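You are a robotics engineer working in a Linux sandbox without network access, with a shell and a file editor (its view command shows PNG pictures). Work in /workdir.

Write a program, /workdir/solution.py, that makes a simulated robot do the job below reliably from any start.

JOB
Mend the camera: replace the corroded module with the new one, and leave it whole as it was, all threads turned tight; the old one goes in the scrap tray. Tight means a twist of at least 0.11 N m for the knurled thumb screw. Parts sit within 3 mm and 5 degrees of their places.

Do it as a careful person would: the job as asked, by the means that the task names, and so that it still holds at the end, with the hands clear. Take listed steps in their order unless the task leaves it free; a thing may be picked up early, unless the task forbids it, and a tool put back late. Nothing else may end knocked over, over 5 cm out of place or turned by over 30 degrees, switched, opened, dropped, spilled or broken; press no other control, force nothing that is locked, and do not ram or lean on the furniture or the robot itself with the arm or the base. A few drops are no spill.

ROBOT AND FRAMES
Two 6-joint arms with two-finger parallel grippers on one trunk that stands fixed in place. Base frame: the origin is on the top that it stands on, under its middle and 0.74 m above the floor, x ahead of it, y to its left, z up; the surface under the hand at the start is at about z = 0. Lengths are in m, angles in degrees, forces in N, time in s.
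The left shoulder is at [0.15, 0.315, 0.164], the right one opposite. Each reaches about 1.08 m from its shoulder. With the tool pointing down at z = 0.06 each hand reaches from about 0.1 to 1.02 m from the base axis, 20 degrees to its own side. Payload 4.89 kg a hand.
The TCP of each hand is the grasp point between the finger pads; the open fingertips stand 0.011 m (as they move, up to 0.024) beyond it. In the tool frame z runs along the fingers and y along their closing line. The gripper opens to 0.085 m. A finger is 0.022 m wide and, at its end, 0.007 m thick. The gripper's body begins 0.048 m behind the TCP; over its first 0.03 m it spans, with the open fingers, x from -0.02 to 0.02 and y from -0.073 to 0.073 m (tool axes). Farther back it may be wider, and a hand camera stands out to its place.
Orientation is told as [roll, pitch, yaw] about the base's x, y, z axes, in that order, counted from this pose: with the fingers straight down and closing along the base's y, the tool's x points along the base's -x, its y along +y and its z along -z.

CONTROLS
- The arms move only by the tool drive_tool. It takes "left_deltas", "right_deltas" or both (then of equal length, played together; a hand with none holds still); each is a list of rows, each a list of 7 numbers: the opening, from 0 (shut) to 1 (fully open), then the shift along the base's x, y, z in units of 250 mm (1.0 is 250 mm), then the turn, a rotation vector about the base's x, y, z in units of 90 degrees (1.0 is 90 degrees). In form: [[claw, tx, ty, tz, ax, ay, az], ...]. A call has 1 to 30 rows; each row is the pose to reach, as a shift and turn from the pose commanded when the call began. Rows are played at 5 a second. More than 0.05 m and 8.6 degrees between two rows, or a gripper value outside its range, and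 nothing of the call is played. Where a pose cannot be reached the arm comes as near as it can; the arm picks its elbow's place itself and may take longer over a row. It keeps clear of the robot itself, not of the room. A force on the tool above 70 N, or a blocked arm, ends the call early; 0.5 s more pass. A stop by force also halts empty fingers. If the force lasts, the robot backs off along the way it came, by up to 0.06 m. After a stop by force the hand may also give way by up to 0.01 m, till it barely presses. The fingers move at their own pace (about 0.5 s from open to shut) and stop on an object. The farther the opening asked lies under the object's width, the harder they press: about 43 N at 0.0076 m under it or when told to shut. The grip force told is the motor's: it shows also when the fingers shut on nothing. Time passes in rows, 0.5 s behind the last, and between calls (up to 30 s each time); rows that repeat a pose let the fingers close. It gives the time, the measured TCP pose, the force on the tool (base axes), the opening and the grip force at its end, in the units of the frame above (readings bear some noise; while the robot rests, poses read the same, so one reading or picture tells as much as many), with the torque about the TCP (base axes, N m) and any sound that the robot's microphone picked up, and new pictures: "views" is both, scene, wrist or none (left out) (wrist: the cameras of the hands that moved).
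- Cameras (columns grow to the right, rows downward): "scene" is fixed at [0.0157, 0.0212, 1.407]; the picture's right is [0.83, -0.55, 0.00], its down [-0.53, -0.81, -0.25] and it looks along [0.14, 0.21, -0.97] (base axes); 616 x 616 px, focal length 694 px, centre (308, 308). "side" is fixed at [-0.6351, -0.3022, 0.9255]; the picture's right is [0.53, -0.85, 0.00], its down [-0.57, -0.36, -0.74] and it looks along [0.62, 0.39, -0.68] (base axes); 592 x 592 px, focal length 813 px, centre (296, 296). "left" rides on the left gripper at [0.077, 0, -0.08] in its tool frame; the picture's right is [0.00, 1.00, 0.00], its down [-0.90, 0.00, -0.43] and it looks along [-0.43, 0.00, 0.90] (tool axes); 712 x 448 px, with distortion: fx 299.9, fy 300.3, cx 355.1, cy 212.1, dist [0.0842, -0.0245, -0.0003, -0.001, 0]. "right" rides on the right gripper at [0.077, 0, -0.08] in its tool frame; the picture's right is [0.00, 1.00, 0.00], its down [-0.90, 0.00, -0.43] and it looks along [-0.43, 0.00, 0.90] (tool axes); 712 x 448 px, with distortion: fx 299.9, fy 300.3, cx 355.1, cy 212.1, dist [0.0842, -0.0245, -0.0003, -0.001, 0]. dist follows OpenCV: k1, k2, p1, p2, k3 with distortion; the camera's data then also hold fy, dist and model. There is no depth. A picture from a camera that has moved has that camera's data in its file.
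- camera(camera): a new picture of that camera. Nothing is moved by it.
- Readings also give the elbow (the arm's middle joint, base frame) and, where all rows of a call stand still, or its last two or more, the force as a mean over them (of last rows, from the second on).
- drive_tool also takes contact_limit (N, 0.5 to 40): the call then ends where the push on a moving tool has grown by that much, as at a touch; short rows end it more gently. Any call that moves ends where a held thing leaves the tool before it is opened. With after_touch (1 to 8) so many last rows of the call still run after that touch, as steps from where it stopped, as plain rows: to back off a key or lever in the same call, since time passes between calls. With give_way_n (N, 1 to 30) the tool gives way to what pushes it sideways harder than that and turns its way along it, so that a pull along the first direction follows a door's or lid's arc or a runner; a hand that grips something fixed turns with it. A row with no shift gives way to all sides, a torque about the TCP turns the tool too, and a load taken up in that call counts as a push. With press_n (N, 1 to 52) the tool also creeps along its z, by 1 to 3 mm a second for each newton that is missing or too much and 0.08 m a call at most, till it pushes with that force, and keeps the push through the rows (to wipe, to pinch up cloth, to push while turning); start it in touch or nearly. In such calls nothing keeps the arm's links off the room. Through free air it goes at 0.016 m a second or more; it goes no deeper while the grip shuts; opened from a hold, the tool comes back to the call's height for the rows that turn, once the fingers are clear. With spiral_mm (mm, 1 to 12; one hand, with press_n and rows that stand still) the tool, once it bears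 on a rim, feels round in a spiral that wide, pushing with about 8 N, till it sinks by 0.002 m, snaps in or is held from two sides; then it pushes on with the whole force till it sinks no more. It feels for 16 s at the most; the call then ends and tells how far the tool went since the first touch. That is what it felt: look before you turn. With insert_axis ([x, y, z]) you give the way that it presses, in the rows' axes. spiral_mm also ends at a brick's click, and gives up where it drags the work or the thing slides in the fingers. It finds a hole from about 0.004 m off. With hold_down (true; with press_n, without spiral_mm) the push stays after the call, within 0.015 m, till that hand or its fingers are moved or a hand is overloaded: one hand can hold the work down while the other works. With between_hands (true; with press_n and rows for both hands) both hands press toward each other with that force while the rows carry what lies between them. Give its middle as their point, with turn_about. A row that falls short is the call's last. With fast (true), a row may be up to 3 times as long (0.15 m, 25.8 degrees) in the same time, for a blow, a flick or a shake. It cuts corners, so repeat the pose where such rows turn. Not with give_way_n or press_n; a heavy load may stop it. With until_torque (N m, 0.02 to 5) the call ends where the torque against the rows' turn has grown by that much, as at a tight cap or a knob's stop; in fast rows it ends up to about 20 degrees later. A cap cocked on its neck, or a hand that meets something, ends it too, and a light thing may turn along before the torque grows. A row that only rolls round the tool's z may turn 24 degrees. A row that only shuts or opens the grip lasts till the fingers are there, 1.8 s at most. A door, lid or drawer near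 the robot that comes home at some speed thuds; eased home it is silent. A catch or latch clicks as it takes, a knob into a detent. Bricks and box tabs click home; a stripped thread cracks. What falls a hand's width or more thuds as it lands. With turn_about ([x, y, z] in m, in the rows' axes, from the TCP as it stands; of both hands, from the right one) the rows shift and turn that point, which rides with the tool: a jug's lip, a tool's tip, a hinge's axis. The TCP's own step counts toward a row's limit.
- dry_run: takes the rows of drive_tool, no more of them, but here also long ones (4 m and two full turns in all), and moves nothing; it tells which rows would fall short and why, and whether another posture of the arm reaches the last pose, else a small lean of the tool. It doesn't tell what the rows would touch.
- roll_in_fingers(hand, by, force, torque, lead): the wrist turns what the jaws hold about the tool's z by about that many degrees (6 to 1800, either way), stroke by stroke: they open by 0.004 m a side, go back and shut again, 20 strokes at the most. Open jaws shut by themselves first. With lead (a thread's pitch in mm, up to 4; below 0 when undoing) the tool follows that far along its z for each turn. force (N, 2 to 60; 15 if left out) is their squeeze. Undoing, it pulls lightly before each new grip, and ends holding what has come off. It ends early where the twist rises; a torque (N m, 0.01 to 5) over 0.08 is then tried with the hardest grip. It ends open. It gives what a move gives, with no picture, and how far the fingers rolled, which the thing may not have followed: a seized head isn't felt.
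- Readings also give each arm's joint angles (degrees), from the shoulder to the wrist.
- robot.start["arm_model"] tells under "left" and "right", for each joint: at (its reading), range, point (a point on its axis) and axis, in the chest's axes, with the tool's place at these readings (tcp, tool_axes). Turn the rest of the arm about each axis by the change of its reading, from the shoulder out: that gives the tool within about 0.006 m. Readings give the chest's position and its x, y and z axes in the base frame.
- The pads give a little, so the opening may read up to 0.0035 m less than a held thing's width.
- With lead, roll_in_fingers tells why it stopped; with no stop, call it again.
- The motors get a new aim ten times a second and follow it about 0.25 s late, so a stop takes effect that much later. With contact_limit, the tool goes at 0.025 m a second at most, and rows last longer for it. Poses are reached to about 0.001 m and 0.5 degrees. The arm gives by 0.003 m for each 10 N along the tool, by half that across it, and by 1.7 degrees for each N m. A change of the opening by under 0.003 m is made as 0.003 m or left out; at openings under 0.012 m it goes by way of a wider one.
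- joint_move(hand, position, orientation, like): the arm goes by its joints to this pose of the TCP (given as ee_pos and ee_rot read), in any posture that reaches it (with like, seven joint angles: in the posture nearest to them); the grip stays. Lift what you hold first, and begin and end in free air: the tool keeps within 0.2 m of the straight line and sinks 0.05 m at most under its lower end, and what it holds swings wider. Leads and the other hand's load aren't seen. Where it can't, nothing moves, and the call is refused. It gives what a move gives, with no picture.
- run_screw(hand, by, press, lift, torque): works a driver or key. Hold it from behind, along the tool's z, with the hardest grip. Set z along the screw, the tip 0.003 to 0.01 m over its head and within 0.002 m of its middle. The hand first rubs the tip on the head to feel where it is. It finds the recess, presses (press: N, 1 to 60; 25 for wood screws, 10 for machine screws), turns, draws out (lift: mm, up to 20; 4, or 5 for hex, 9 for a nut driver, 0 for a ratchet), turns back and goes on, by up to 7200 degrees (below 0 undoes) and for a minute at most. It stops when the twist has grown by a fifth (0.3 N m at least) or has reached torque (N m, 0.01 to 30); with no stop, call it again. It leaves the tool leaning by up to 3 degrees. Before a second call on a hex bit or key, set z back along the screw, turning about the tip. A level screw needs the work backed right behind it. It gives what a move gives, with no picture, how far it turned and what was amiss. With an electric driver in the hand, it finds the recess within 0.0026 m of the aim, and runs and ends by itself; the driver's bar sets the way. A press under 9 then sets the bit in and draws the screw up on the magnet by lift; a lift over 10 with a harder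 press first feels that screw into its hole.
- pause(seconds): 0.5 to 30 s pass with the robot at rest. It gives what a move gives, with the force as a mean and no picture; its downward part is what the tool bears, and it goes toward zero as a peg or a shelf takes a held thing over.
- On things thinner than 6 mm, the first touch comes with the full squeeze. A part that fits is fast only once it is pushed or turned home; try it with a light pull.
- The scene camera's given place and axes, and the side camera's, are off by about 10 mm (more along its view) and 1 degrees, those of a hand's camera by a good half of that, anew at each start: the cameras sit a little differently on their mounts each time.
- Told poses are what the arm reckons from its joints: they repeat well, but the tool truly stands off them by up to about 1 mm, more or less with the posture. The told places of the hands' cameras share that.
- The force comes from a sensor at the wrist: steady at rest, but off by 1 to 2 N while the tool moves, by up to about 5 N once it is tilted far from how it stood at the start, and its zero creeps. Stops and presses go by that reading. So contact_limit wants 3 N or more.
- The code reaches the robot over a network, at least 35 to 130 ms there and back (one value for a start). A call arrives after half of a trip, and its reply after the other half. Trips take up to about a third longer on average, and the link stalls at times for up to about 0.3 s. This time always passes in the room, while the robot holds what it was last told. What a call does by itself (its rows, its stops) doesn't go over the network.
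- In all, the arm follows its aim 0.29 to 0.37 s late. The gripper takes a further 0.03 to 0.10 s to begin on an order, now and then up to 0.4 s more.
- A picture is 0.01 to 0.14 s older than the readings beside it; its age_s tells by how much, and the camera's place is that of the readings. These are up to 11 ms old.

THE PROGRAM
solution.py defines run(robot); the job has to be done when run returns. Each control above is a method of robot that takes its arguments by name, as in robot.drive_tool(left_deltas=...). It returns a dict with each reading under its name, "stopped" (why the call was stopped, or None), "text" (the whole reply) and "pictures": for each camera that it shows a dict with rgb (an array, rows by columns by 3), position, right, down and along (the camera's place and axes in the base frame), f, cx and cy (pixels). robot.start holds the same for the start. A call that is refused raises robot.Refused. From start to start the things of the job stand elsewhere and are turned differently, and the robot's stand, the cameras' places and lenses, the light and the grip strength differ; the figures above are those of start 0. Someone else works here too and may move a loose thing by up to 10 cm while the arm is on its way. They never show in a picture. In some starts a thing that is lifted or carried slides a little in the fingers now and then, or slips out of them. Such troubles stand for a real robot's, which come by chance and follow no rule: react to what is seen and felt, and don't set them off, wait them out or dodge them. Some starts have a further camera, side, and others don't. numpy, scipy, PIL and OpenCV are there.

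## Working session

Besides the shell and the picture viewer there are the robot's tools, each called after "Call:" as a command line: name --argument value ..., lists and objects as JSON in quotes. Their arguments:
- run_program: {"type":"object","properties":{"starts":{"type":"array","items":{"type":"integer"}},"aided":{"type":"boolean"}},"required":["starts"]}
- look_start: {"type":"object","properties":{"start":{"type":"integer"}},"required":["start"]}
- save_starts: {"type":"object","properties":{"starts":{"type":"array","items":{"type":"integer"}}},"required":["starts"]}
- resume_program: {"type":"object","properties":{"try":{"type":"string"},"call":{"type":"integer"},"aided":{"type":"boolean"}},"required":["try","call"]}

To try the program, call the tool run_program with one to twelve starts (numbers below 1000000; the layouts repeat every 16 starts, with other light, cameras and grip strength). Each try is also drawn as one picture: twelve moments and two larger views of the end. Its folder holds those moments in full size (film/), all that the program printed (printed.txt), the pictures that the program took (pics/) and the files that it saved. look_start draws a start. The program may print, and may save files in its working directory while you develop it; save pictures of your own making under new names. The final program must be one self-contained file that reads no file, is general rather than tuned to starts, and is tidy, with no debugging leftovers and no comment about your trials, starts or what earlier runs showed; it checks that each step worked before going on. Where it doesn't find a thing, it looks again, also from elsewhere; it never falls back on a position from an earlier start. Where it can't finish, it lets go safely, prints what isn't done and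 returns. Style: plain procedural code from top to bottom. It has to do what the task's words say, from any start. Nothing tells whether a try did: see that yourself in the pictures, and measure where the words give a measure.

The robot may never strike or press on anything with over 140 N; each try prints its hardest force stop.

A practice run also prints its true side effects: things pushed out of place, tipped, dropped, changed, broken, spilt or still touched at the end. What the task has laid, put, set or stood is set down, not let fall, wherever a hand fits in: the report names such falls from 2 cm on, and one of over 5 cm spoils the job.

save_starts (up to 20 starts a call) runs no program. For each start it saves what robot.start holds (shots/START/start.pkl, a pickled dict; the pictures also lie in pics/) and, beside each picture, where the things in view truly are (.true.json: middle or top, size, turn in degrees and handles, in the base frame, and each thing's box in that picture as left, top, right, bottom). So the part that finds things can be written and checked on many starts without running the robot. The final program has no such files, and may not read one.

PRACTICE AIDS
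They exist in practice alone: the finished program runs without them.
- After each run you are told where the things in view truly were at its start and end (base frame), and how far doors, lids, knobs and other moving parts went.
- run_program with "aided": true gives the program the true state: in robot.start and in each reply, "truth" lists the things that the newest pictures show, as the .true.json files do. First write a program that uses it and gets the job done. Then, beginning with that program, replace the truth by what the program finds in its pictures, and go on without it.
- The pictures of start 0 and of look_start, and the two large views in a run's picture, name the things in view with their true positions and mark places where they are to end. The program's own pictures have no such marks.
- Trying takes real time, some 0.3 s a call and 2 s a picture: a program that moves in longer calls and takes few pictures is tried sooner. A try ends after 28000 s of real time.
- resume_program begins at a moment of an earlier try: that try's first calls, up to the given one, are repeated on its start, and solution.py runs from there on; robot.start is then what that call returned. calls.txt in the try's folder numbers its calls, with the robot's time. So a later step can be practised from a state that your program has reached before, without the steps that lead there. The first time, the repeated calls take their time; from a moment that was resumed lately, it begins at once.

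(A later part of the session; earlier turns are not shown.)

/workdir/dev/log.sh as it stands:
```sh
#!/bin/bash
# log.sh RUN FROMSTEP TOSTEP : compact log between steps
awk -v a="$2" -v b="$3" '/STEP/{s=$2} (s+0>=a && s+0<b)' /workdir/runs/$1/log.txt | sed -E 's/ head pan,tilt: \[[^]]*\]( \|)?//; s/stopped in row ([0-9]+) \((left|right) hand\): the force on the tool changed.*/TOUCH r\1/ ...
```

```bash
cd /workdir; dev/log.sh 046_start119 9 10 | grep -v "^   c" | head -24 | cut -c1-200; dev/log.sh 046_start119 0 2 | grep "new module" | cut -c1-200
```

```text
  STEP 9 call 176
Done: scrap the old module
  c178 pic v023 right ['look_again','look_at']
  FIT new module like 0.83 [ 174.9 -393.9   15. ] z([ 0.656 -0.754  0.   ]) y-49.0 moved [-0.3 -0.6  0. ] [ 0.  -0.   1.4] err [-0.1 -0.9  0. ] truth [0.175,-0.393,0.015] yaw -48.0 tilt 90
  PLAN ('new module','seat') right lean 60 w 0.013 stage board xy [ 243. -135.   21.] 1.3s
  c180 pic v024 right ['attempt','bring']
  FIT new module like 0.35 [ 173.3 -392.6   15. ] z([ 0.674 -0.739  0.   ]) y-47.6 moved [-1.6  1.3  0. ] [-0.  -0.   1.3] err [-1.7  0.4  0. ] truth [0.175,-0.393,0.015] yaw -48.0 tilt 90
  FIT new module like 0.57 [ 280.5 -128.    15. ] z([ 0.902 -0.432  0.   ]) y-25.6 moved [0. 0. 0.] [0. 0. 0.] err [105.5 265.    0. ] truth [0.175,-0.393,0.015] yaw -48.0 tilt 90
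  c182 pic v025 right ['examine','look_at']
  c186 pic v026 right ['examine','look_at']
  c188 pic v027 right ['examine','look_at']
  LOCATE new module sure 0.80 [ 174.7 -393.8   14.4] z([ 0.655 -0.755  0.018]) y-90.2 tilt 89 board [  52. -123.   14.] err [-0.3 -0.8 -0.6] truth [0.175,-0.393,0.015] yaw -48.0 tilt 90 1.9s
  PLAN ('new module','seat') right lean 60 w 0.013 stage board xy [ 243. -135.   21.] 1.4s
  c192 pic v028 right ['attempt','bring']
  FIT new module like 0.33 [ 173.8 -392.5   15. ] z([ 0.664 -0.748 -0.   ]) y-89.5 moved [-0.9  1.3  0. ] [ 0.  -0.   0.6] err [-1.2  0.5 -0. ] truth [0.175,-0.393,0.015] yaw -48.0 tilt 90
  c194 pic v029 right ['examine','look_at']
  c198 pic v030 right ['examine','look_at']
  c200 pic v031 right ['examine','look_at']
  LOCATE new module sure 0.79 [ 174.3 -393.9   14.1] z([ 0.647 -0.763  0.   ]) y-138.7 tilt 90 board [  52. -123.   14.] err [-0.7 -0.9 -0.9] truth [0.175,-0.393,0.015] yaw -48.0 tilt 90 1.8s
  PLAN ('new module','seat') right lean 60 w 0.013 stage board xy [ 243. -135.   21.] 1.3s
  c204 pic v032 right ['attempt','bring']
  FIT new module like 0.34 [ 173.4 -392.4   15. ] z([ 0.659 -0.752 -0.   ]) y-121.4 moved [-0.8  1.5  0. ] [-0. -0.  1.] err [-1.6  0.6 -0. ] truth [0.175,-0.393,0.015] yaw -48.0 tilt 90
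  c206 pic v033 right ['examine','look_at']
  c210 pic v034 right ['examine','look_at']
  FIT new module like 0.85 [ 174.8 -394.1   15. ] z([ 0.674 -0.739  0.   ]) y-47.6 moved [ 0.1 -0.7  0. ] [-0.   0.  -1.2] err [-0.2 -1.1 -0. ] truth [0.175,-0.393,0.015] yaw -48.0 tilt 90
  FIT new module like 0.87 [ 174.  -393.2   15. ] z([ 0.669 -0.744  0.   ]) y-48.0 moved [-0.4  0.3  0. ] [ 0.  -0.   0.5] err [-1.  -0.2  0. ] truth [0.175,-0.393,0.015] yaw -48.0 tilt 90
  FIT new module like 0.86 [ 174.  -393.5   15. ] z([ 0.649 -0.761  0.   ]) y-49.5 moved [-0.8 -0.5  0. ] [-0.  -0.  -5.2] err [-1.  -0.5 -0. ] truth [0.175,-0.393,0.015] yaw -48.0 tilt 90
     new module [ 174.  -393.2   15. ] z([ 0.669 -0.744  0.   ]) y-48.0 err [-1.  -0.2  0. ] truth [0.175,-0.393,0.015] yaw -48.0 tilt 90
  FIT new module like 0.89 [ 175.2 -393.3   15. ] z([ 0.638 -0.77   0.   ]) y-50.3 moved [ 1.2 -0.1  0. ] [ 0.   0.  -2.3] err [ 0.2 -0.3  0. ] truth [0.175,-0.393,0.015] yaw -48.0 tilt 90
```

```bash
cd /workdir; dev/log.sh 046_start114 12 15 | grep -v "^   c" | grep -v " pic " | cut -c1-190 | head -70
```

```text
  STEP 12 call 387
Done: fit the shroud
  FIT cover like 0.99 [ 329.5 -129.     0. ] z([0. 0. 1.]) y-134.8 moved [0.2 0.2 0. ] [0. 0. 0.] err [ 0.5  0.  -0.5] truth [0.329,-0.129,0.028] yaw -135.0 tilt 0
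  PLAN ('cover','seat') left lean 0 w 0.058 seat board xy [ 0. -0. 34.] 0.3s
  FIT cover like 0.98 [ 329.5 -128.6    0. ] z([0. 0. 1.]) y-134.7 moved [0.  0.4 0. ] [0.  0.  0.1] err [ 0.5  0.4 -0.5] truth [0.329,-0.129,0.028] yaw -135.0 tilt 0
  HOLD cover True [0.7 0.7 0.6] [-0.3  0.3  0.1] was err [ 0.2  0.5 -0. ] now err [1.  1.3 0.6] truth [0.329,-0.129,0.109] yaw -135.0 tilt 0 own yaw -134.6
  HOLD cover False [0. 0. 0.] [0. 0. 0.] was err [0.3 2.  2.6] now err [0.3 2.  2.6] truth [0.118,0.199,0.107] yaw -92.0 tilt 1 own yaw -89.7
  EASED 7.1
  EASED 6.6
  EASED 5.5
  EASED 6.8
  EASED 7.0
  EASED 7.4
  EASED 6.1
  EASED 6.1
  EASED 7.2
  EASED 7.3
  EASED 6.8
  EASED 5.1
  EASED 6.5
  EASED 7.5
  EASED 7.5
  EASED 7.5
  EASED 7.3
  EASED 7.1
  EASED 7.0
Mishap: the cover does not go into its place
  HOLD cover False [0. 0. 0.] [0. 0. 0.] was err [-0.1  1.3  2.6] now err [-0.1  1.3  2.6] truth [0.12,0.198,0.107] yaw -92.0 tilt 2 own yaw -89.9
  FIT cover like 0.99 [-31.1 170.4   0. ] z([0. 0. 1.]) y-106.1 moved [-0.1 -0.9  0. ] [ 0.   0.  -1.4] err [-0.1  0.4 -0.5] truth [-0.031,0.17,0.028] yaw -106.0 tilt 0
  PLAN ('cover','seat') left lean 0 w 0.058 seat board xy [ 0. -0. 34.] 0.2s
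  FIT cover like 0.94 [-30.7 170.5   0. ] z([0. 0. 1.]) y-106.2 moved [0.4 0.1 0. ] [ 0.   0.  -0.1] err [ 0.3  0.5 -0.5] truth [-0.031,0.17,0.028] yaw -106.0 tilt 0
  DROP cover lift 1 5 board xyz [  29. -149.   96.]
Mishap: the cover slipped out of the fingers
  LOCATE cover sure 0.98 [-32.5 173.1   0.3] z([-0.001 -0.001  1.   ]) y72.4 tilt 0 board [  27. -150.    0.] err [ 0.5  1.1 -0.2] truth [-0.033,0.172,0.028] yaw -108.0 tilt 0 2.8s
  PLAN ('cover','seat') left lean 0 w 0.058 seat board xy [ 0. -0. 34.] 0.2s
  FIT cover like 0.99 [-32.2 173.3   0. ] z([0. 0. 1.]) y-107.6 moved [0.2 0.2 0. ] [-0. -0. -0.] err [ 0.8  1.3 -0.5] truth [-0.033,0.172,0.028] yaw -108.0 tilt 0
  HOLD cover True [-0.3 -0.9  0.5] [ 0.1 -0.   0.1] was err [ 0.   0.7 -0.5] now err [-0.3 -0.3  0. ] truth [-0.032,0.173,0.11] yaw -108.0 tilt 0 own yaw -107.5
  HOLD cover False [0. 0. 0.] [0. 0. 0.] was err [-0.1  0.1  0.2] now err [-0.1  0.1  0.2] truth [0.118,0.2,0.109] yaw -90.0 tilt 0 own yaw -89.8
  EASED 0.7
  PRESSED -0.3
  FIT cover like 0.98 [118.3 201.1  34. ] z([0. 0. 1.]) y-89.7 moved [0.4 0.8 0. ] [0.  0.  0.1] err [ 0.3  1.1 -0.5] truth [0.118,0.2,0.062] yaw -90.0 tilt 0
  STEP 13 call 545
Done: fit the cover
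  FIT left thumb screw like 0.80 [370.5  33.    8. ] z([ 0.443 -0.896  0.   ]) y26.3 moved [1.2 1.6 0. ] [ 0.  -0.  -3.7] err [-0.2  0.6 -0. ] truth [0.371,0.032,0.008] yaw -151.0 tilt 90
  PLAN ('left thumb screw','seat') left lean 45 w 0.016 seat board xy [-62.  -0.  46.] 0.1s
  FIT left thumb screw like 0.52 [372.7  28.5   8. ] z([ 0.531 -0.847  0.   ]) y32.1 moved [ 2.2 -4.5  0. ] [-0.   0.   5.8] err [ 2.  -3.9 -0. ] truth [0.371,0.032,0.008] yaw -151.0 tilt 90
  LOCATE left thumb screw sure 0.87 [370.6  33.5   8.8] z([ 0.511 -0.86   0.   ]) y-59.3 tilt 90 board [167. 252.   9.] err [-0.2  1.1  0.8] truth [0.371,0.032,0.008] yaw -151.0 tilt 90 1.1s
  PLAN ('left thumb screw','seat') left lean 45 w 0.016 seat board xy [-62.  -0.  46.] 0.1s
  FIT left thumb screw like 0.95 [367.5  37.9   8. ] z([ 0.512 -0.859  0.   ]) y30.8 moved [-3.   4.4  0. ] [-0.  -0.   0.1] err [-3.2  5.5 -0. ] truth [0.371,0.032,0.008] yaw -151.0 tilt 90
  HOLD left thumb screw True [0. 0. 0.] [0. 0. 0.] was err [-0.6  0.  -6.5] now err [-0.6  0.  -6.5] truth [0.118,0.262,0.103] yaw 15.0 tilt 1 own yaw -90.0
  EASED -2.1
  FIT left thumb screw like 0.99 [126.8 261.9  46.4] z([0. 0. 1.]) y-89.9 moved [ 9.1 -0.3  0. ] [0. 0. 0.] err [ 8.8 -0.1 -0.1] truth [0.118,0.262,0.047] yaw 15.0 tilt 0
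  LOCATE left thumb screw sure 0.84 [118.7 261.9  46.9] z([0. 0. 1.]) y-115.7 tilt 0 board [-62.   1.  47.] err [ 0.7 -0.1  0.4] truth [0.118,0.262,0.047] yaw 15.0 tilt 0 1.5s
  STEP 14 call 585
Done: fit the left thumb screw
  FIT right thumb screw like 0.78 [ 149.2 -147.5    8. ] z([-0.893 -0.45   0.   ]) y-63.2 moved [-0.1  1.3  0. ] [-0.  -0.   5.1] err [ 0.7  2.3 -0. ] truth [0.148,-0.15,0.008] yaw -68.0 til
  PLAN ('right thumb screw','seat') left lean 45 w 0.016 seat board xy [62. -0. 46.] 0.2s
  FIT right thumb screw like 0.66 [ 141.2 -147.5    8. ] z([-0.393 -0.919  0.   ]) y-23.2 moved [-8.  0.  0.] [ 0.   0.  40.1] err [-7.   2.1 -0. ] truth [0.148,-0.15,0.008] yaw -68.0 tilt 9
  FIT right thumb screw like 0.61 [ 144.2 -142.7    8. ] z([-0.194 -0.981  0.   ]) y-11.2 moved [3.  4.7 0. ] [-0.  0. 12.] err [-3.9  6.8 -0. ] truth [0.148,-0.15,0.008] yaw -68.0 tilt 90
  PLAN ('right thumb screw','seat') left lean 110 w 0.016 stage board xy [349. -10.   8.] 0.9s
  FIT right thumb screw like 0.54 [ 144.1 -145.4    8. ] z([-0.533 -0.846  0.   ]) y-32.2 moved [-0.1 -2.7  0. ] [  0.    0.  -21.1] err [-4.2  4.2 -0. ] truth [0.148,-0.15,0.008] yaw -68.0 
  LOCATE right thumb screw sure 0.82 [ 149.1 -148.4    8.5] z([-0.944 -0.329  0.   ]) y-160.8 tilt 90 board [349.  30.   8.] err [0.6 1.5 0.5] truth [0.148,-0.15,0.008] yaw -68.0 tilt 90 1.1
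  PLAN ('right thumb screw','seat') left lean 45 w 0.016 seat board xy [62. -0. 46.] 0.2s
  FIT right thumb screw like 0.62 [ 140.6 -149.3    8. ] z([-0.534 -0.846  0.   ]) y-32.3 moved [-8.5 -0.9  0. ] [ 0.  -0.  38.6] err [-7.7  0.3 -0. ] truth [0.148,-0.15,0.008] yaw -68.0 til
  FIT right thumb screw like 0.88 [ 149.3 -148.3    8. ] z([-0.942 -0.337  0.   ]) y-70.3 moved [8.7 1.  0. ] [ -0.   -0.  -38.1] err [ 0.8  1.6 -0. ] truth [0.148,-0.15,0.008] yaw -68.0 til
  LOCATE right thumb screw sure 0.74 [ 149.8 -149.2    9.4] z([-0.917 -0.4    0.   ]) y-156.4 tilt 90 board [349.  31.   9.] err [1.4 0.6 1.4] truth [0.148,-0.15,0.008] yaw -68.0 tilt 90 1.3
  PLAN ('right thumb screw','seat') left lean 45 w 0.016 seat board xy [62. -0. 46.] 0.2s
  FIT right thumb screw like 0.68 [ 147.9 -145.6    8. ] z([-0.347 -0.938  0.   ]) y-20.3 moved [-1.9  3.6  0. ] [-0.   0.  46.1] err [-0.2  3.9 -0. ] truth [0.148,-0.15,0.008] yaw -68.0 til
  FIT right thumb screw like 0.54 [ 145.7 -141.     8. ] z([-0.25  -0.968  0.   ]) y-14.5 moved [-2.3  4.6  0. ] [-0.  -0.   5.8] err [-2.5  8.5 -0. ] truth [0.148,-0.15,0.008] yaw -68.0 til
  LOCATE right thumb screw sure 0.82 [ 149.8 -148.8    9. ] z([-0.924 -0.382  0.   ]) y-157.5 tilt 90 board [349.  31.   9.] err [1.3 1.  1. ] truth [0.148,-0.15,0.008] yaw -68.0 tilt 90 1.2
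```

```bash
cd /workdir; ls; ls dev; wc -l dev/p?.py; grep -n "^def " dev/p3.py
```

```text
__pycache__
bak
dev
pics
runs
shots
solution.py
start0
_resume.py
ba.py
bench.py
drops.py
dry_lim.pkl
e1.py
e10.py
e2.py
e3.py
e4.py
e5.py
e6.py
e7.py
e8.py
e9.py
ed.py
guess.py
h.py
harness.py
held.py
k1.py
k2.py
k3.py
kin.py
l1.py
l2.py
l3.py
l4.py
lib0.py
loc.py
log.sh
loop.py
m1.npy
m1z.npy
mk.sh
mock.py
mocks.sh
mont.py
p1.py
p2.py
p3.py
plug.py
raket.py
res.py
scr.py
shape.py
shot.py
t1.py
t2.py
t3.py
t4.py
tw.py
v1.py
vis.py
x1.py
x2.py
x3.py
x4.py
x5.py
  397 dev/p1.py
  353 dev/p2.py
 1137 dev/p3.py
 1887 total
8:def play(steps, **options):
35:def opening():
39:def held_pose():
43:def force():
47:def set_fingers(width):
51:def follow(poses, width=None, **options):
64:def straight(T, step=0.02, **options):
72:def shift_by(shift, step=0.02, **options):
76:def resync():
82:def go(T, width=None):
103:def take_over(hand):
113:def perch(hand, heading):
117:def plan_parking(hand):
133:def turned(T, span=360, step=20):
146:def photo(camera=None):
151:def look_at(point, distance, yaw=None, unlike=()):
173:def move_board(T):
180:def assembly():
186:def survey_board():
214:def facing(views, T):
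220:def survey_table(views):
237:def board_guesses():
251:def find_bench():
278:def fitted(name, back, T, step):
286:def sightings(name, back, least):
294:def resting(name, T, place, turns):
305:def levelled(name, T):
309:def note(name, T):
317:def sight(name, view):
330:def lose(name):
335:def attitudes(name):
345:def borne(name, T):
354:def right_way_round(name, backs, solids, T):
370:def plug_way_round(backs, solids, T):
379:def locate(name, views, point):
399:def examine(name, point):
419:def search(name):
439:def look_again(name):
453:def swing_round(point):
475:def reach_screw(name):
488:def roll(screw, to, width, rise=0, **options):
507:def leave_screw():
512:def feel_screw(screw):
529:def undo_screw(name):
547:def twist():
551:def twist_home(screw):
568:def tighten_screw(name):
594:def grips(name):
637:def open_for(width):
641:def raised(name, T):
646:def lift_of(name, T):
652:def steady(name, T):
657:def way_options(name, start, goals, to_seat):
684:def seat_goals(name):
689:def tray_goals(start):
695:def free_places(name, T, turns):
727:def stages(name, rest, goals, to_seat, hands):
734:def ways(name, where):
767:def plan(name, where):
776:def rake_options(name):
794:def rake(name):
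813:def pick(name, grip):
844:def check_hold(view, finely):
871:def carry_to(goals):
884:def height_over(goal):
888:def let_go():
894:def draw_back():
898:def lower(goal, free_above):
905:def set_down(goal):
917:def ease_in(goal, free_above, idle):
932:def plug_in(goal, idle):
944:def is_fast(goal, idle):
956:def press_cover():
965:def put_in(goal):
989:def in_tray():
995:def shift_part(name, grip, goal, target):
1021:def bring(name, where):
1056:def recover():
1082:def begin(robot):
1103:def attempt(action, *arguments):
1115:def job():
1127:def run(robot):
```

```bash
cd /workdir; sed -n 1,600p dev/p3.py
```

```text
# ---------------------------------------------------------------- moving

STILL, HIGH = (0, 0, 0), 0.41


def play(steps, **options):
    """Drive the working hand by steps (opening, shift, turn). True if it went all the way."""
    hand = S.hand
    rows = [[float(x) for x in (width / OPEN, *np.divide(shift, 0.25), *np.divide(turn, 90))]
            for width, shift, turn in steps]
    try:
        S.reply = S.robot.drive_tool(**{hand + '_deltas': rows}, **options)
    except S.robot.Refused as refusal:
        raise Trouble('a move was refused (%s)' % refusal)
    whole = not S.reply['stopped'] and 'out of reach' not in S.reply['text']
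    S.caution = min(S.caution + 0.004 * ('would meet' in S.reply['text']), 0.008)
    S.width[hand], S.snapped = steps[-1][0], S.snapped or 'snap' in S.reply['text']
    _, shift, turn = steps[-1]
    if whole:
        S.aim[hand] = nudged(S.aim[hand], shift, turn)
    elif "on the row's line" in S.reply['text'] and norm(shift) > 0:
        share = np.clip((measured(hand) - S.aim[hand])[:3, 3] @ shift / norm(shift) ** 2, 0, 1)
        S.aim[hand] = nudged(S.aim[hand], share * shift, share * turn)
    else:
        S.aim[hand] = measured(hand)
    if S.held and opening() < S.held.width - 0.004:
        name, S.last_seen[S.held.name] = S.held.name, held_pose()
        S.held = None
        raise Trouble('the %s slipped out of the fingers' % name)
    return whole


def opening():
    return S.reply[S.hand + '_gripper_width']


def held_pose():
    return measured(S.hand) @ S.held.in_tool


def force():
    return np.array(S.reply[S.hand + '_force'])


def set_fingers(width):
    play([(width, STILL, STILL)] * 3)


def follow(poses, width=None, **options):
    """Drive through these poses, one to a row."""
    width = S.width[S.hand] if width is None else width
    poses = list(poses) + [poses[-1]]
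    while poses:
        steps = []
        while poses and len(steps) < 30 and (not steps or norm(steps[-1][2]) < 110):
            steps.append((width, *difference(S.aim[S.hand], poses.pop(0))))
        if not play(steps, **options):
            return False
    return True


def straight(T, step=0.02, **options):
    """Drive to T in a straight line, by at most this step a row. True if it got there."""
    start = S.aim[S.hand]
    shift, turn = difference(start, T)
    count = int(max(norm(shift) / step, norm(turn) / 6)) + 1
    return follow([nudged(start, shift * k / count, turn * k / count) for k in range(1, count + 1)], **options)


def shift_by(shift, step=0.02, **options):
    return straight(nudged(S.aim[S.hand], shift), step, **options)


def resync():
    """Take out half of what the hand, hanging free, stands off from its aim."""
    shift, turn = difference(S.aim[S.hand], measured(S.hand))
    S.aim[S.hand] = nudged(S.aim[S.hand], shift / 2, turn / 2)


def go(T, width=None):
    """Bring the working hand to T by a clear way."""
    hand = S.hand
    width = S.width[hand] if width is None else width
    end = inverse(hand, T)
    if end is None:
        raise Trouble('a pose is out of the reach of the %s arm' % hand)
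    resync()
    load = carried(S.held.name, S.held.in_tool) if S.held else ()
    stops = route(hand, joints_now(hand), end, S.held.width if S.held else max(width, opening()), load)
    S.trail[hand] += stops
    for start, stop in zip(stops, stops[1:]):
        way, poses = [forward(hand, joints)[0] for joints in between(hand, start, stop)], [S.aim[hand]]
        for this, ahead in zip(way, way[1:] + [None]):
            if ahead is None or not close(poses[-1], ahead, 0.036, 7):
                poses.append(this)
        if not follow(poses[1:], width):
            raise Trouble('the %s arm was held up on its way' % hand)
        resync()


def take_over(hand):
    """Make this the working hand; the other one gets out of its way."""
    if hand != S.hand:
        go(forward(S.hand, S.parked[S.hand])[0])
        S.hand = hand
    if hand not in S.mount:
        survey_board()
    move_board(S.boards[hand])


def perch(hand, heading):
    return pose(S.base[hand] * (1, 1, 0) + apply(pose(yaw=heading), (0.35, 0, HIGH)), heading) @ FINGERS_DOWN


def plan_parking(hand):
    """A pose high up in which this arm leaves the board to the other one."""
    column = balls_along(S.things['board'][:3, 3], S.things['board'][:3, 3] + 0.6 * UP, 0.05)
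    options = []
    for T in [measured(hand)] + [perch(hand, heading) for heading in range(0, 360, 20)]:
        joints = inverse(hand, T)
        if joints is not None:
            room = np.minimum([apart(balls, column) for balls in arm_balls(hand, joints, OPEN)[2:]], 0.2)
            cost = -20 * (room.min() + room[-1]) - 3 * min(norm(T[:3, 3] - S.base[other(hand)]), 1.1)
            options.append((cost, [(T, OPEN, ())], joints))
    joints = choose(options, hands=[hand])[1]
    return joints_now(hand) if joints is None else joints


# ---------------------------------------------------------------- looking

def turned(T, span=360, step=20):
    return [pose(yaw=turn) @ T for turn in range(0, span, step)]


RESTS = {
    **{name: turned(pose((0, 0, 0.015), pitch=90)) + turned(pose((0, 0, 0.021)), 180) for name in MODULES},
    **{name: turned(pose((0, 0, 0.008), pitch=90)) + [pose((0, 0, 0.015), pitch=180)] for name in SCREWS},
    'shroud': [np.eye(4)] + turned(pose((0, 0, 0.025), pitch=90)), 'ring': [np.eye(4)],
    'cover': turned(np.eye(4), 180), 'tray': turned(np.eye(4), 180)}
FIXED = ('table', 'wall', 'board', 'holders', 'unseen')
SURE = 0.55


def photo(camera=None):
    camera = camera or S.hand
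    return view_of(S.robot.camera(camera=camera)['pictures'][camera], camera)


def look_at(point, distance, yaw=None, unlike=()):
    """A picture of this point, from another side than those pictures. None if no hand can get there.

    With a yaw, it is taken by the working hand from about that side.
    """
    sight_line = [balls_along((0.077, 0, -0.08), (0.012, 0, distance - 0.05), 0.008)]
    options = []
    for turn in range(0, 360, 15):
        for pitch, roll in ((0, 0), (20, 0), (-20, 0), (0, 20), (0, -20), (40, 0), (-40, 0)):
            T = backed(pose(point, turn, pitch, roll) @ FINGERS_DOWN, distance)
            cost = (abs(pitch) + abs(roll)) / 40 + (0 if yaw is None else abs(wrapped(turn - yaw)) / 25)
            cost += sum(max(3 - 14 * norm(apply(T, sight_line[0][0, :3]) - view.told[:3, 3]), 0) for view in unlike)
            options.append((cost, [(T, OPEN, sight_line)], T))
    hand, T, _ = choose(options, ('cover', 'shroud', 'tray'), [S.hand] + [other(S.hand)] * (yaw is None), 30)
    if T is None:
        return None
    if hand != S.hand:
        take_over(hand)
    go(T, OPEN)
    return photo()


def move_board(T):
    """Put the board at T, with all that belongs to it."""
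    change = T @ inv(S.things['board'])
    for name in [name for name in S.things if name in FIXED or seated(name)]:
        S.things[name] = change @ S.things[name]


def assembly():
    """The names and the solids of the board and of the parts that sit on it."""
    names = ['board'] + [name for name in SEATS if seated(name)]
    return names, [s for name in names for s in placed(MODELS[name], inv(S.things['board']) @ S.things[name])]


def survey_board():
    """Measure the board and how the working hand's camera sits, from high up and then from nearby."""
    views = []
    for distance, yaws in ((0.34, (0, 120, 240)), (0.15, (270, 180, 90, 0))):
        for k, yaw in enumerate(yaws):
            point = apply(S.things['board'], (0.06 if k % 2 else -0.06, 0, 0.02))
            views.append(look_at(point, distance, yaw_of(S.things['board']) + yaw))
        views = [view for view in views if view is not None]
        names, solids = assembly()
        backs, guesses = [], []
        for view in views:
            back = backdrop(view, names)
            _, T = climb([back], solids, S.things['board'], UPRIGHT, 0.004 if S.hand in S.mount else 0.016, 6)
            if likeness(back, solids, T) > SURE:
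                backs.append(back)
                guesses.append(T)
        T, share = refine(backs, solids, S.things['board'], FLAT, guesses) if len(backs) > 1 else (None, 0)
        if share < 0.4:
            S.mount.pop(S.hand, None)
            raise Trouble('the camera on its board could not be made out')
        move_board(T)
        if 'unseen' in S.things:
            survey_table(views)
    S.boards[S.hand] = S.things['board']
    for view in views:
        update_map(backdrop(view))


def facing(views, T):
    """T or T turned end for end, whichever suits the two holders beside the board."""
    backs = [backdrop(view, ('holders',)) for view in views]
    return max((T, T @ pose(yaw=180)), key=lambda T: sum(gain(back, MODELS['holders'], T) for back in backs))


def survey_table(views):
    """Find the leaflet behind the board, the tray and the new module, as far as these pictures show them."""
    move_board(facing(views, S.things['board']))
    backs, solids = [backdrop(view, ('leaflet',)) for view in views], MODELS['leaflet']
    starts = [S.things['board'] @ pose((x, y, 0), turn)
              for x in (-0.15, 0, 0.15) for y in (0.25, 0.35) for turn in (-20, 0, 20)]
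    best, T = max((climb(backs, solids, T, FLAT, 0.04, 5) for T in starts), key=lambda result: result[0])
    beside = [T @ pose(apply(pose(yaw=turn), (0.02, 0, 0))) for turn in range(0, 360, 90)]
    if best > 5000 and all(sum(gain(back, solids, T) for back in backs) < best - 300 for T in beside):
        S.things['leaflet'] = T
        del S.things['unseen']
    for name in ('tray', 'new module'):
        found = [entry for view in views for entry in sightings(name, backdrop(view, (name,)), SURE)]
        if found:
            S.things[name] = max(found, key=lambda entry: entry[0])[1]


def board_guesses():
    """Where the board may be: by the pictures of the start, then by looking round a little with each hand."""
    solids, views = MODELS['board'] + placed(MODELS['cover'], pose((0, 0, SEATS['cover']))), S.first_views
    for swing, hand in product((30, -30, 0), SIDES):
        S.things = {'stand': np.eye(4)}
        found = [entry for view in views for entry in detect(backdrop(view), solids, turned(np.eye(4), 180, 30))]
        like, T = max(found, key=lambda entry: entry[0], default=(0, None))
        if like > SURE:
            yield facing(views, T)
        S.hand = hand
        go(forward(hand, S.parked[hand] + (swing, 0, 0, 0, 0, -swing))[0], OPEN)
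        views = [photo(), photo('scene')]


def find_bench():
    """Find and measure the board, and leave it to the nearer arm."""
    for hand in SIDES:
        S.hand = hand
        shift_by(max(HIGH - S.aim[hand][2, 3], 0) * UP, 0.035)
        S.parked[hand] = joints_now(hand)
    for T in board_guesses():
        S.things.update({name: T for name in FIXED})
        S.things.update({name: seat(name) for name in SEATS if name != 'new module'})
        near, far = S.hands = sorted(SIDES, key=lambda hand: norm(S.base[hand] - T[:3, 3]))
        S.hand, S.map_centre, S.map = near, T[:3, 3], np.zeros(MAP_SIDE ** 2, int)
        try:
            survey_board()
        except Trouble as trouble:
            print('Looking again:', trouble)
            go(forward(near, S.parked[near])[0])
            continue
        S.parked[near] = joints_now(near)
        S.parked[far] = plan_parking(far)
        S.parked[near] = plan_parking(near)
        if np.abs(S.parked[far] - joints_now(far)).max() > 3:
            S.hand = far
            take_over(near)
        return
    raise Trouble('the camera was not found')


def fitted(name, back, T, step):
    """The likeness and the pose of a thing that is roughly at T."""
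    free = FLAT[:2] if name in ROUND and abs(T[2, 2]) > 0.99 else FLAT
    _, T = climb([back], MODELS[name], T, free, step)
    T, _ = refine([back], MODELS[name], T, free)
    return likeness(back, MODELS[name], T), T


def sightings(name, back, least):
    """Where this picture shows the thing resting on the table, with at least that likeness, as (likeness, pose)."""
    room = surroundings(S.hand, (name, 'table', 'unseen'))
    found = [fitted(name, back, T, 0.002) for like, T in detect(back, MODELS[name], RESTS[name]) if like > least - 0.15]
    return [(like, T) for like, T in found
            if like > least and distances(room, np.array([[*T[:2, 3], 0.006, 0]])).min() > -0.003]


def resting(name, T, place, turns):
    """Poses of the thing as it is at T, but level, standing on this place and turned by these angles."""
    upward = T[2, :3] * (np.abs(T[2, :3]) == np.abs(T[2, :3]).max())
    if name in ROUND:
        upward = T[2, :3] * ((0, 0, 1) if abs(T[2, 2]) > 0.7 else (1, 1, 0))
    tilt = np.cross(T[:3, :3] @ upward / norm(upward), UP)
    level = nudged(T, -T[:3, 3], np.degrees(np.arcsin(norm(tilt))) * tilt / max(norm(tilt), 1e-9))
    level[2, 3] -= corners_of(name, level)[:, 2].min()
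    return [pose(place, turn) @ level for turn in turns]


def levelled(name, T):
    return resting(name, T, T[:3, 3] * (1, 1, 0), [0])[0]


def note(name, T):
    """Note that the thing is at T. Of the ways round that look alike, it is taken to have turned the least."""
    before = S.things.get(name, S.last_seen.get(name, T))
    step = 2 if name in ROUND else 90 if name in MODULES and before[:3, 2] @ T[:3, 2] > 0.97 else 180
    alike = [T @ pose(yaw=turn) for turn in range(0, 360, 15 if name in SCREWS else step)]
    S.things[name] = min(alike, key=lambda T: norm(difference(before, T)[1]))


def sight(name, view):
    """Note where this picture shows the thing: where it is expected, or else anywhere. True if it does."""
    back = backdrop(view, (name,))
    like, T = fitted(name, back, S.things[name], 0.003)
    if like < SURE + 0.1 and name not in SCREWS:
        like, T = max([(like, T)] + sightings(name, back, SURE + 0.1), key=lambda entry: entry[0])
    if like < SURE:
        return False
    note(name, T)
    update_map(backdrop(view))
    return True


def lose(name):
    if name in S.things:
        S.last_seen[name] = S.things.pop(name)


def attitudes(name):
    """Ways in which a thing may have come to lie."""
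    if name in ('cover', 'tray'):
        return turned(np.eye(4), 180, 15)
    if name in SCREWS:
        return turned(pose(pitch=90)) + [pose(pitch=180)]
    return [pose(yaw=turn, pitch=tilt) @ pose(yaw=spin) for tilt in (0, 30, 60, 90, 120)
            for turn in range(0, 360 if tilt else 1, 30) for spin in range(0, 1 if name in ROUND else 180, 45)]


def borne(name, T):
    """True if a thing at T would neither float nor stick in another one. The base has a well at its middle."""
    corners, room = corners_of(name, T), surroundings(S.hand, ('unseen',))
    gap = (distances(room, np.c_[corners, np.zeros(len(corners))]).min(1) + room.berths).min()
    if name in SCREWS:
        return -0.005 < gap < 0.005 or close(T, seat(name), 0.003, 181)
    return -0.006 < gap < 0.014 or norm((T - seat('cover'))[:2, 3]) < 0.035 and 0.02 < T[2, 3] < 0.08


def right_way_round(name, backs, solids, T):
    """Tell the ends of a round part apart: the shroud's by their widths, the ring's by the lamps on its top."""
    ways = [judged(backs, solids, T @ pose(pitch=turn)) for turn in (0, 180)]
    if name == 'shroud':
        return max(ways, key=lambda entry: entry[0])
    lamps, vote = disc(None, 26, 0, 0, edge='rim').edge, 0
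    for back in backs:
        to_camera = inv(eye(back.view)) @ T
        toward = inv(to_camera)[2, 3] / norm(to_camera[:3, 3])
        spots = pixels(back.view, apply(to_camera, lamps + 0.005 * np.sign(toward) * UP))
        columns, rows = np.clip(np.round(spots), 0, np.array(back.known.shape[::-1]) - 1).astype(int).T
        green = back.view.suits[COLOURS.index('green'), rows, columns].astype(float)
        vote += toward ** 3 * ((0.8 - green) * back.known[rows, columns]).mean()
    return ways[int(vote < 0)]


def plug_way_round(backs, solids, T):
    """A module at T or a quarter turn from it, whichever has its plug where the pictures show cream colour."""
    def cream(T):
        return sum((back.view.suits[COLOURS.index('cream')][paint(back.view, solids, T)[0] == 0] - 0.35).sum()
                   for back in backs)

    return max((T, T @ pose(yaw=90)), key=cream)


def locate(name, views, point):
    """How surely, and where, these pictures show a thing that lies anyhow near this point."""
    backs, free = [backdrop(view) for view in views], UPRIGHT if name in SCREWS else FREE
    for back in backs if name not in SCREWS else ():
        back.usual[~back.known], back.known = 0.6, ~back.hidden
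    middle = pose(middle_of(MODELS[name]))
    solids = placed(MODELS[name], inv(middle))
    found = [fit_freely(backs, solids, [nudged(T, place) for T in attitudes(name)], free)
             for place in gathered(backs, solids, point)]
    if name in SEATS and norm((seat(name)[:3, 3] - point)[:2]) < 0.1:
        home = seat(name) @ middle
        found += [judged(backs, solids, home, free), fit_freely(backs, solids, [home], free)]
    if name in ('shroud', 'ring'):
        found = [right_way_round(name, backs, solids, T) for _, T in found]
    if name in MODULES:
        found = [(sure, plug_way_round(backs, solids, T)) for sure, T in found]
    found = [(sure, T @ inv(middle)) for sure, T in found]
    return max([(sure, T) for sure, T in found if borne(name, T)], key=lambda entry: entry[0], default=(0, None))


def examine(name, point):
    """Look at this place from three sides, and note how the thing lies there. True if it is there."""
    for _ in range(2):
        point, views = np.array([*point[:2], 0.03]), []
        for _ in range(3):
            views += filter(None, [look_at(point, 0.13, unlike=views)])
        sure, T = locate(name, views, point) if len(views) > 1 else (0, None)
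        if sure < SURE - 0.15 or norm((T[:3, 3] - point)[:2]) < 0.05:
            break
        point = T[:3, 3]
    if sure < SURE:
        return False
    rests, within = [levelled(name, T)], 0.004 if name in SCREWS else 0.0025
    if name in SEATS:
        turn = yaw_of(inv(seat(name)) @ T)
        rests.append(seat(name) @ pose(yaw=turn if name in ROUND else 180 * round(turn / 180)))
    note(name, next((rest for rest in rests if close(rest, T, within, 6 if name in MODULES else 2.5)), T))
    return True


def search(name):
    """Look for a thing: where it was last, where the scene camera suggests, then all over the table."""
    lose(name)
    last = S.last_seen.get(name, S.things['board'])[:3, 3] * (1, 1, 0)
    if name in S.last_seen and examine(name, last):
        return
    hints = [T[:3, 3] for _, T in sightings(name, backdrop(photo('scene')), SURE)]
    grid = [apply(S.things['board'], (x, y, 0))
            for x in np.arange(-0.48, 0.5, 0.16) for y in np.arange(-0.21, 0.4, 0.16)]
    for point in hints + sorted(grid, key=lambda point: norm(point - last)):
        view = look_at(point, 0.24)
        found = [] if view is None else sightings(name, backdrop(view), SURE - 0.2)
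        like, T = max(found, key=lambda entry: entry[0], default=(0, None))
        if found and examine(name, T[:3, 3]):
            return
        if like > SURE + 0.2 and name not in SCREWS:
            return note(name, T)
    raise Trouble('the %s was not found' % name)


def look_again(name):
    """Make sure of where a thing is, by a look from nearby."""
    before = S.things.get(name)
    view = None if before is None else look_at(before[:3, 3], 0.17)
    if before is None or (view is not None and not (sight(name, view) and close(before, S.things[name], 0.02, 30))):
        search(name)


# ---------------------------------------------------------------- the thumb screws

LOOSE, FIRM = HEAD + 0.011, HEAD - 0.009
OVER_HEAD, TIGHT = 0.0275, 0.17


def swing_round(point):
    """A hand that can turn a screw at this point, and the widest run of poses for it, anticlockwise."""
    for least in (11, 5):
        for hand in S.hands:
            room, runs, before = surroundings(hand, ('cover', *SCREWS)), [[]], None
            for yaw in range(0, 720, 12):
                T = pose(point, yaw) @ FINGERS_DOWN
                if crowding(room, hand, T, LOOSE) == np.inf:
                    runs.append([])
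                    continue
                wrist = inverse(hand, T)[5]
                if runs[-1] and abs(wrist - before) > 20:
                    runs.append([])
                runs[-1].append(T)
                before = wrist
            run = max(runs, key=len)
            if len(run) >= least:
                spare = max(len(run) - 25, 0)
                return hand, run[spare // 2:][:25]
    raise Trouble('a thumb screw is out of reach')


def reach_screw(name):
    """Put the open fingers round this screw's head. Gives the poses between which the hand may turn."""
    take_over(swing_round(seat(name)[:3, 3] + OVER_HEAD * UP)[0])
    hand, run = swing_round(seat(name)[:3, 3] + OVER_HEAD * UP)
    entry = choose([(0, [(backed(T, 0.055), LOOSE, ())], k) for k, T in enumerate(run)], hands=[hand])[1]
    if entry is None or hand != S.hand:
        raise Trouble('the %s is out of reach' % name)
    go(backed(run[entry], 0.055), LOOSE)
    if not (straight(backed(run[entry], 0.025)) and straight(run[entry], 0.004, contact_limit=8)):
        raise Trouble('the fingers do not fit round the %s' % name)
    return SimpleNamespace(name=name, first=run[0], span=12 * (len(run) - 1), at=12 * entry)


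def roll(screw, to, width, rise=0, **options):
    """Turn the hand about the screw to this angle within its run. True if it got there."""
    name, start, by = screw.name, S.aim[S.hand], to - screw.at
    undone = np.clip(S.undone[name] + by * (width == FIRM), 0, THREAD)
    shift = np.r_[screw.first[:2, 3], SEATS[name] + OVER_HEAD + PITCH * undone / 360 + rise] - start[:3, 3]
    count = int(abs(by) / 23.5) + 1
    steps = [(width, shift * k / count, UP * by * k / count) for k in (0, *range(count + 1))]
    whole = play(steps, **options)
    now = to if whole else screw.at + by / 2 + wrapped(yaw_of(S.aim[S.hand]) - yaw_of(start) - by / 2)
    if width == FIRM:
        if abs(opening() - HEAD) > 0.003:
            lose(name)
            raise Trouble('the fingers missed the %s' % name)
        S.undone[name] += now - screw.at
        S.things[name] = seat(name)
    screw.at = now
    return whole


def leave_screw():
    set_fingers(LOOSE)
    shift_by(0.055 * UP)


def feel_screw(screw):
    """Pinch the head from two sides, which tells more exactly than pictures where the board is."""
    for at in (screw.at, 0 if screw.at > screw.span / 2 else screw.span):
        at = screw.at + np.clip(at - screw.at, -90, 90)
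        if not (roll(screw, at, LOOSE) and roll(screw, at, FIRM)):
            raise Trouble('the hand is held up at a thumb screw')
        tool = measured(S.hand)
        screw.first = nudged(screw.first, tool[:3, 1] * (tool[:3, 1] @ (tool - screw.first)[:3, 3]) * (1, 1, 0))
    felt = S.felt[S.hand, screw.name] = screw.first[:3, 3] * (1, 1, 0)
    left, right = (S.felt.get((S.hand, name)) for name in SCREWS)
    board = S.things['board']
    if left is not None and right is not None:
        board = pose(yaw=np.degrees(np.arctan2(*(right - left)[1::-1])))
    S.boards[S.hand] = nudged(board, felt - apply(board, (SCREWS[screw.name], 0, 0)))
    move_board(S.boards[S.hand])


def undo_screw(name):
    """Turn a thumb screw off its thread, and leave it standing in its hole."""
    screw = reach_screw(name)
    if not S.undone[name]:
        feel_screw(screw)
    for extra in range(0, 1801, 360):
        while S.undone[name] < THREAD + extra:
            if not (roll(screw, 0, LOOSE) and roll(screw, screw.span, FIRM)):
                raise Trouble('the %s does not turn' % name)
        low = S.aim[S.hand]
        free = shift_by(0.004 * UP, 0.001, contact_limit=6) and abs(opening() - HEAD) < 0.003
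        straight(low)
        if free:
            S.undone[name] = THREAD
            return leave_screw()
    raise Trouble('the %s does not come off' % name)


def twist():
    return S.reply[S.hand + '_torque'][2]


def twist_home(screw):
    """Turn a screw on in small steps till it is tight. False if it turns easily."""
    roll(screw, min(screw.span, max(screw.at, 130)), LOOSE)
    idle = []
    for _ in range(3):
        set_fingers(LOOSE)
        idle.append(twist())
    readings = [0, 0]
    while screw.at > 5 and (len(readings) < 14 or np.mean(readings[-4:]) > 0.04):
        roll(screw, screw.at - (5 if readings[-1] < TIGHT - 0.04 else 2), FIRM)
        readings.append(twist() - np.mean(idle))
        if min(readings[-2:]) >= TIGHT or np.mean(readings[-8:]) >= TIGHT - 0.035 and len(readings) > 10:
            print('The %s is tightened to %.2f N m.' % (screw.name, np.sort(readings)[-2]))
            return True
    return False


def tighten_screw(name):
    """Run a thumb screw down its thread, stroke by stroke, and twist it tight."""
    if not seated(name):
        bring(name, 'seat')
    screw = reach_screw(name)
    for _ in range(60):
        if not roll(screw, screw.span, LOOSE):
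            raise Trouble('the hand is held up at the %s' % name)
        if not roll(screw, 0, FIRM, -0.0005, until_torque=0.07) and S.undone[name] < THREAD / 3 and twist_home(screw):
            S.undone[name] = 0
            return leave_screw()
        if S.undone[name] < -900:
            break
    S.undone[name] = THREAD
    S.things[name] = seat(name)
    raise Trouble('the %s does not take its thread' % name)


# ---------------------------------------------------------------- the parts

ROUND_GRIPS = {'cover': (0.058, 0.011), 'shroud': (0.050, 0.011), 'ring': (0.038, 0.002)}
CARRY, HOVER, GIVE = 0.082, 0.06, 0.0003
PECKS = np.array([STILL] + [apply(pose(yaw=turn), (0.0012 * k, 0, 0))
                            for k in (1, 2) for turn in range(0, 360, 60 // k)])


def grips(name):
    """Ways to hold a part: its lean from the part's axis, the tool in the part's frame, the width, a cost."""
    found = []

    def add(yaw, across, along, lean, width, cost, twist=0):
        frame = pose(yaw=yaw) @ pose((across, 0, along), pitch=lean) @ pose(yaw=twist)
        for side in (0, 180):
```

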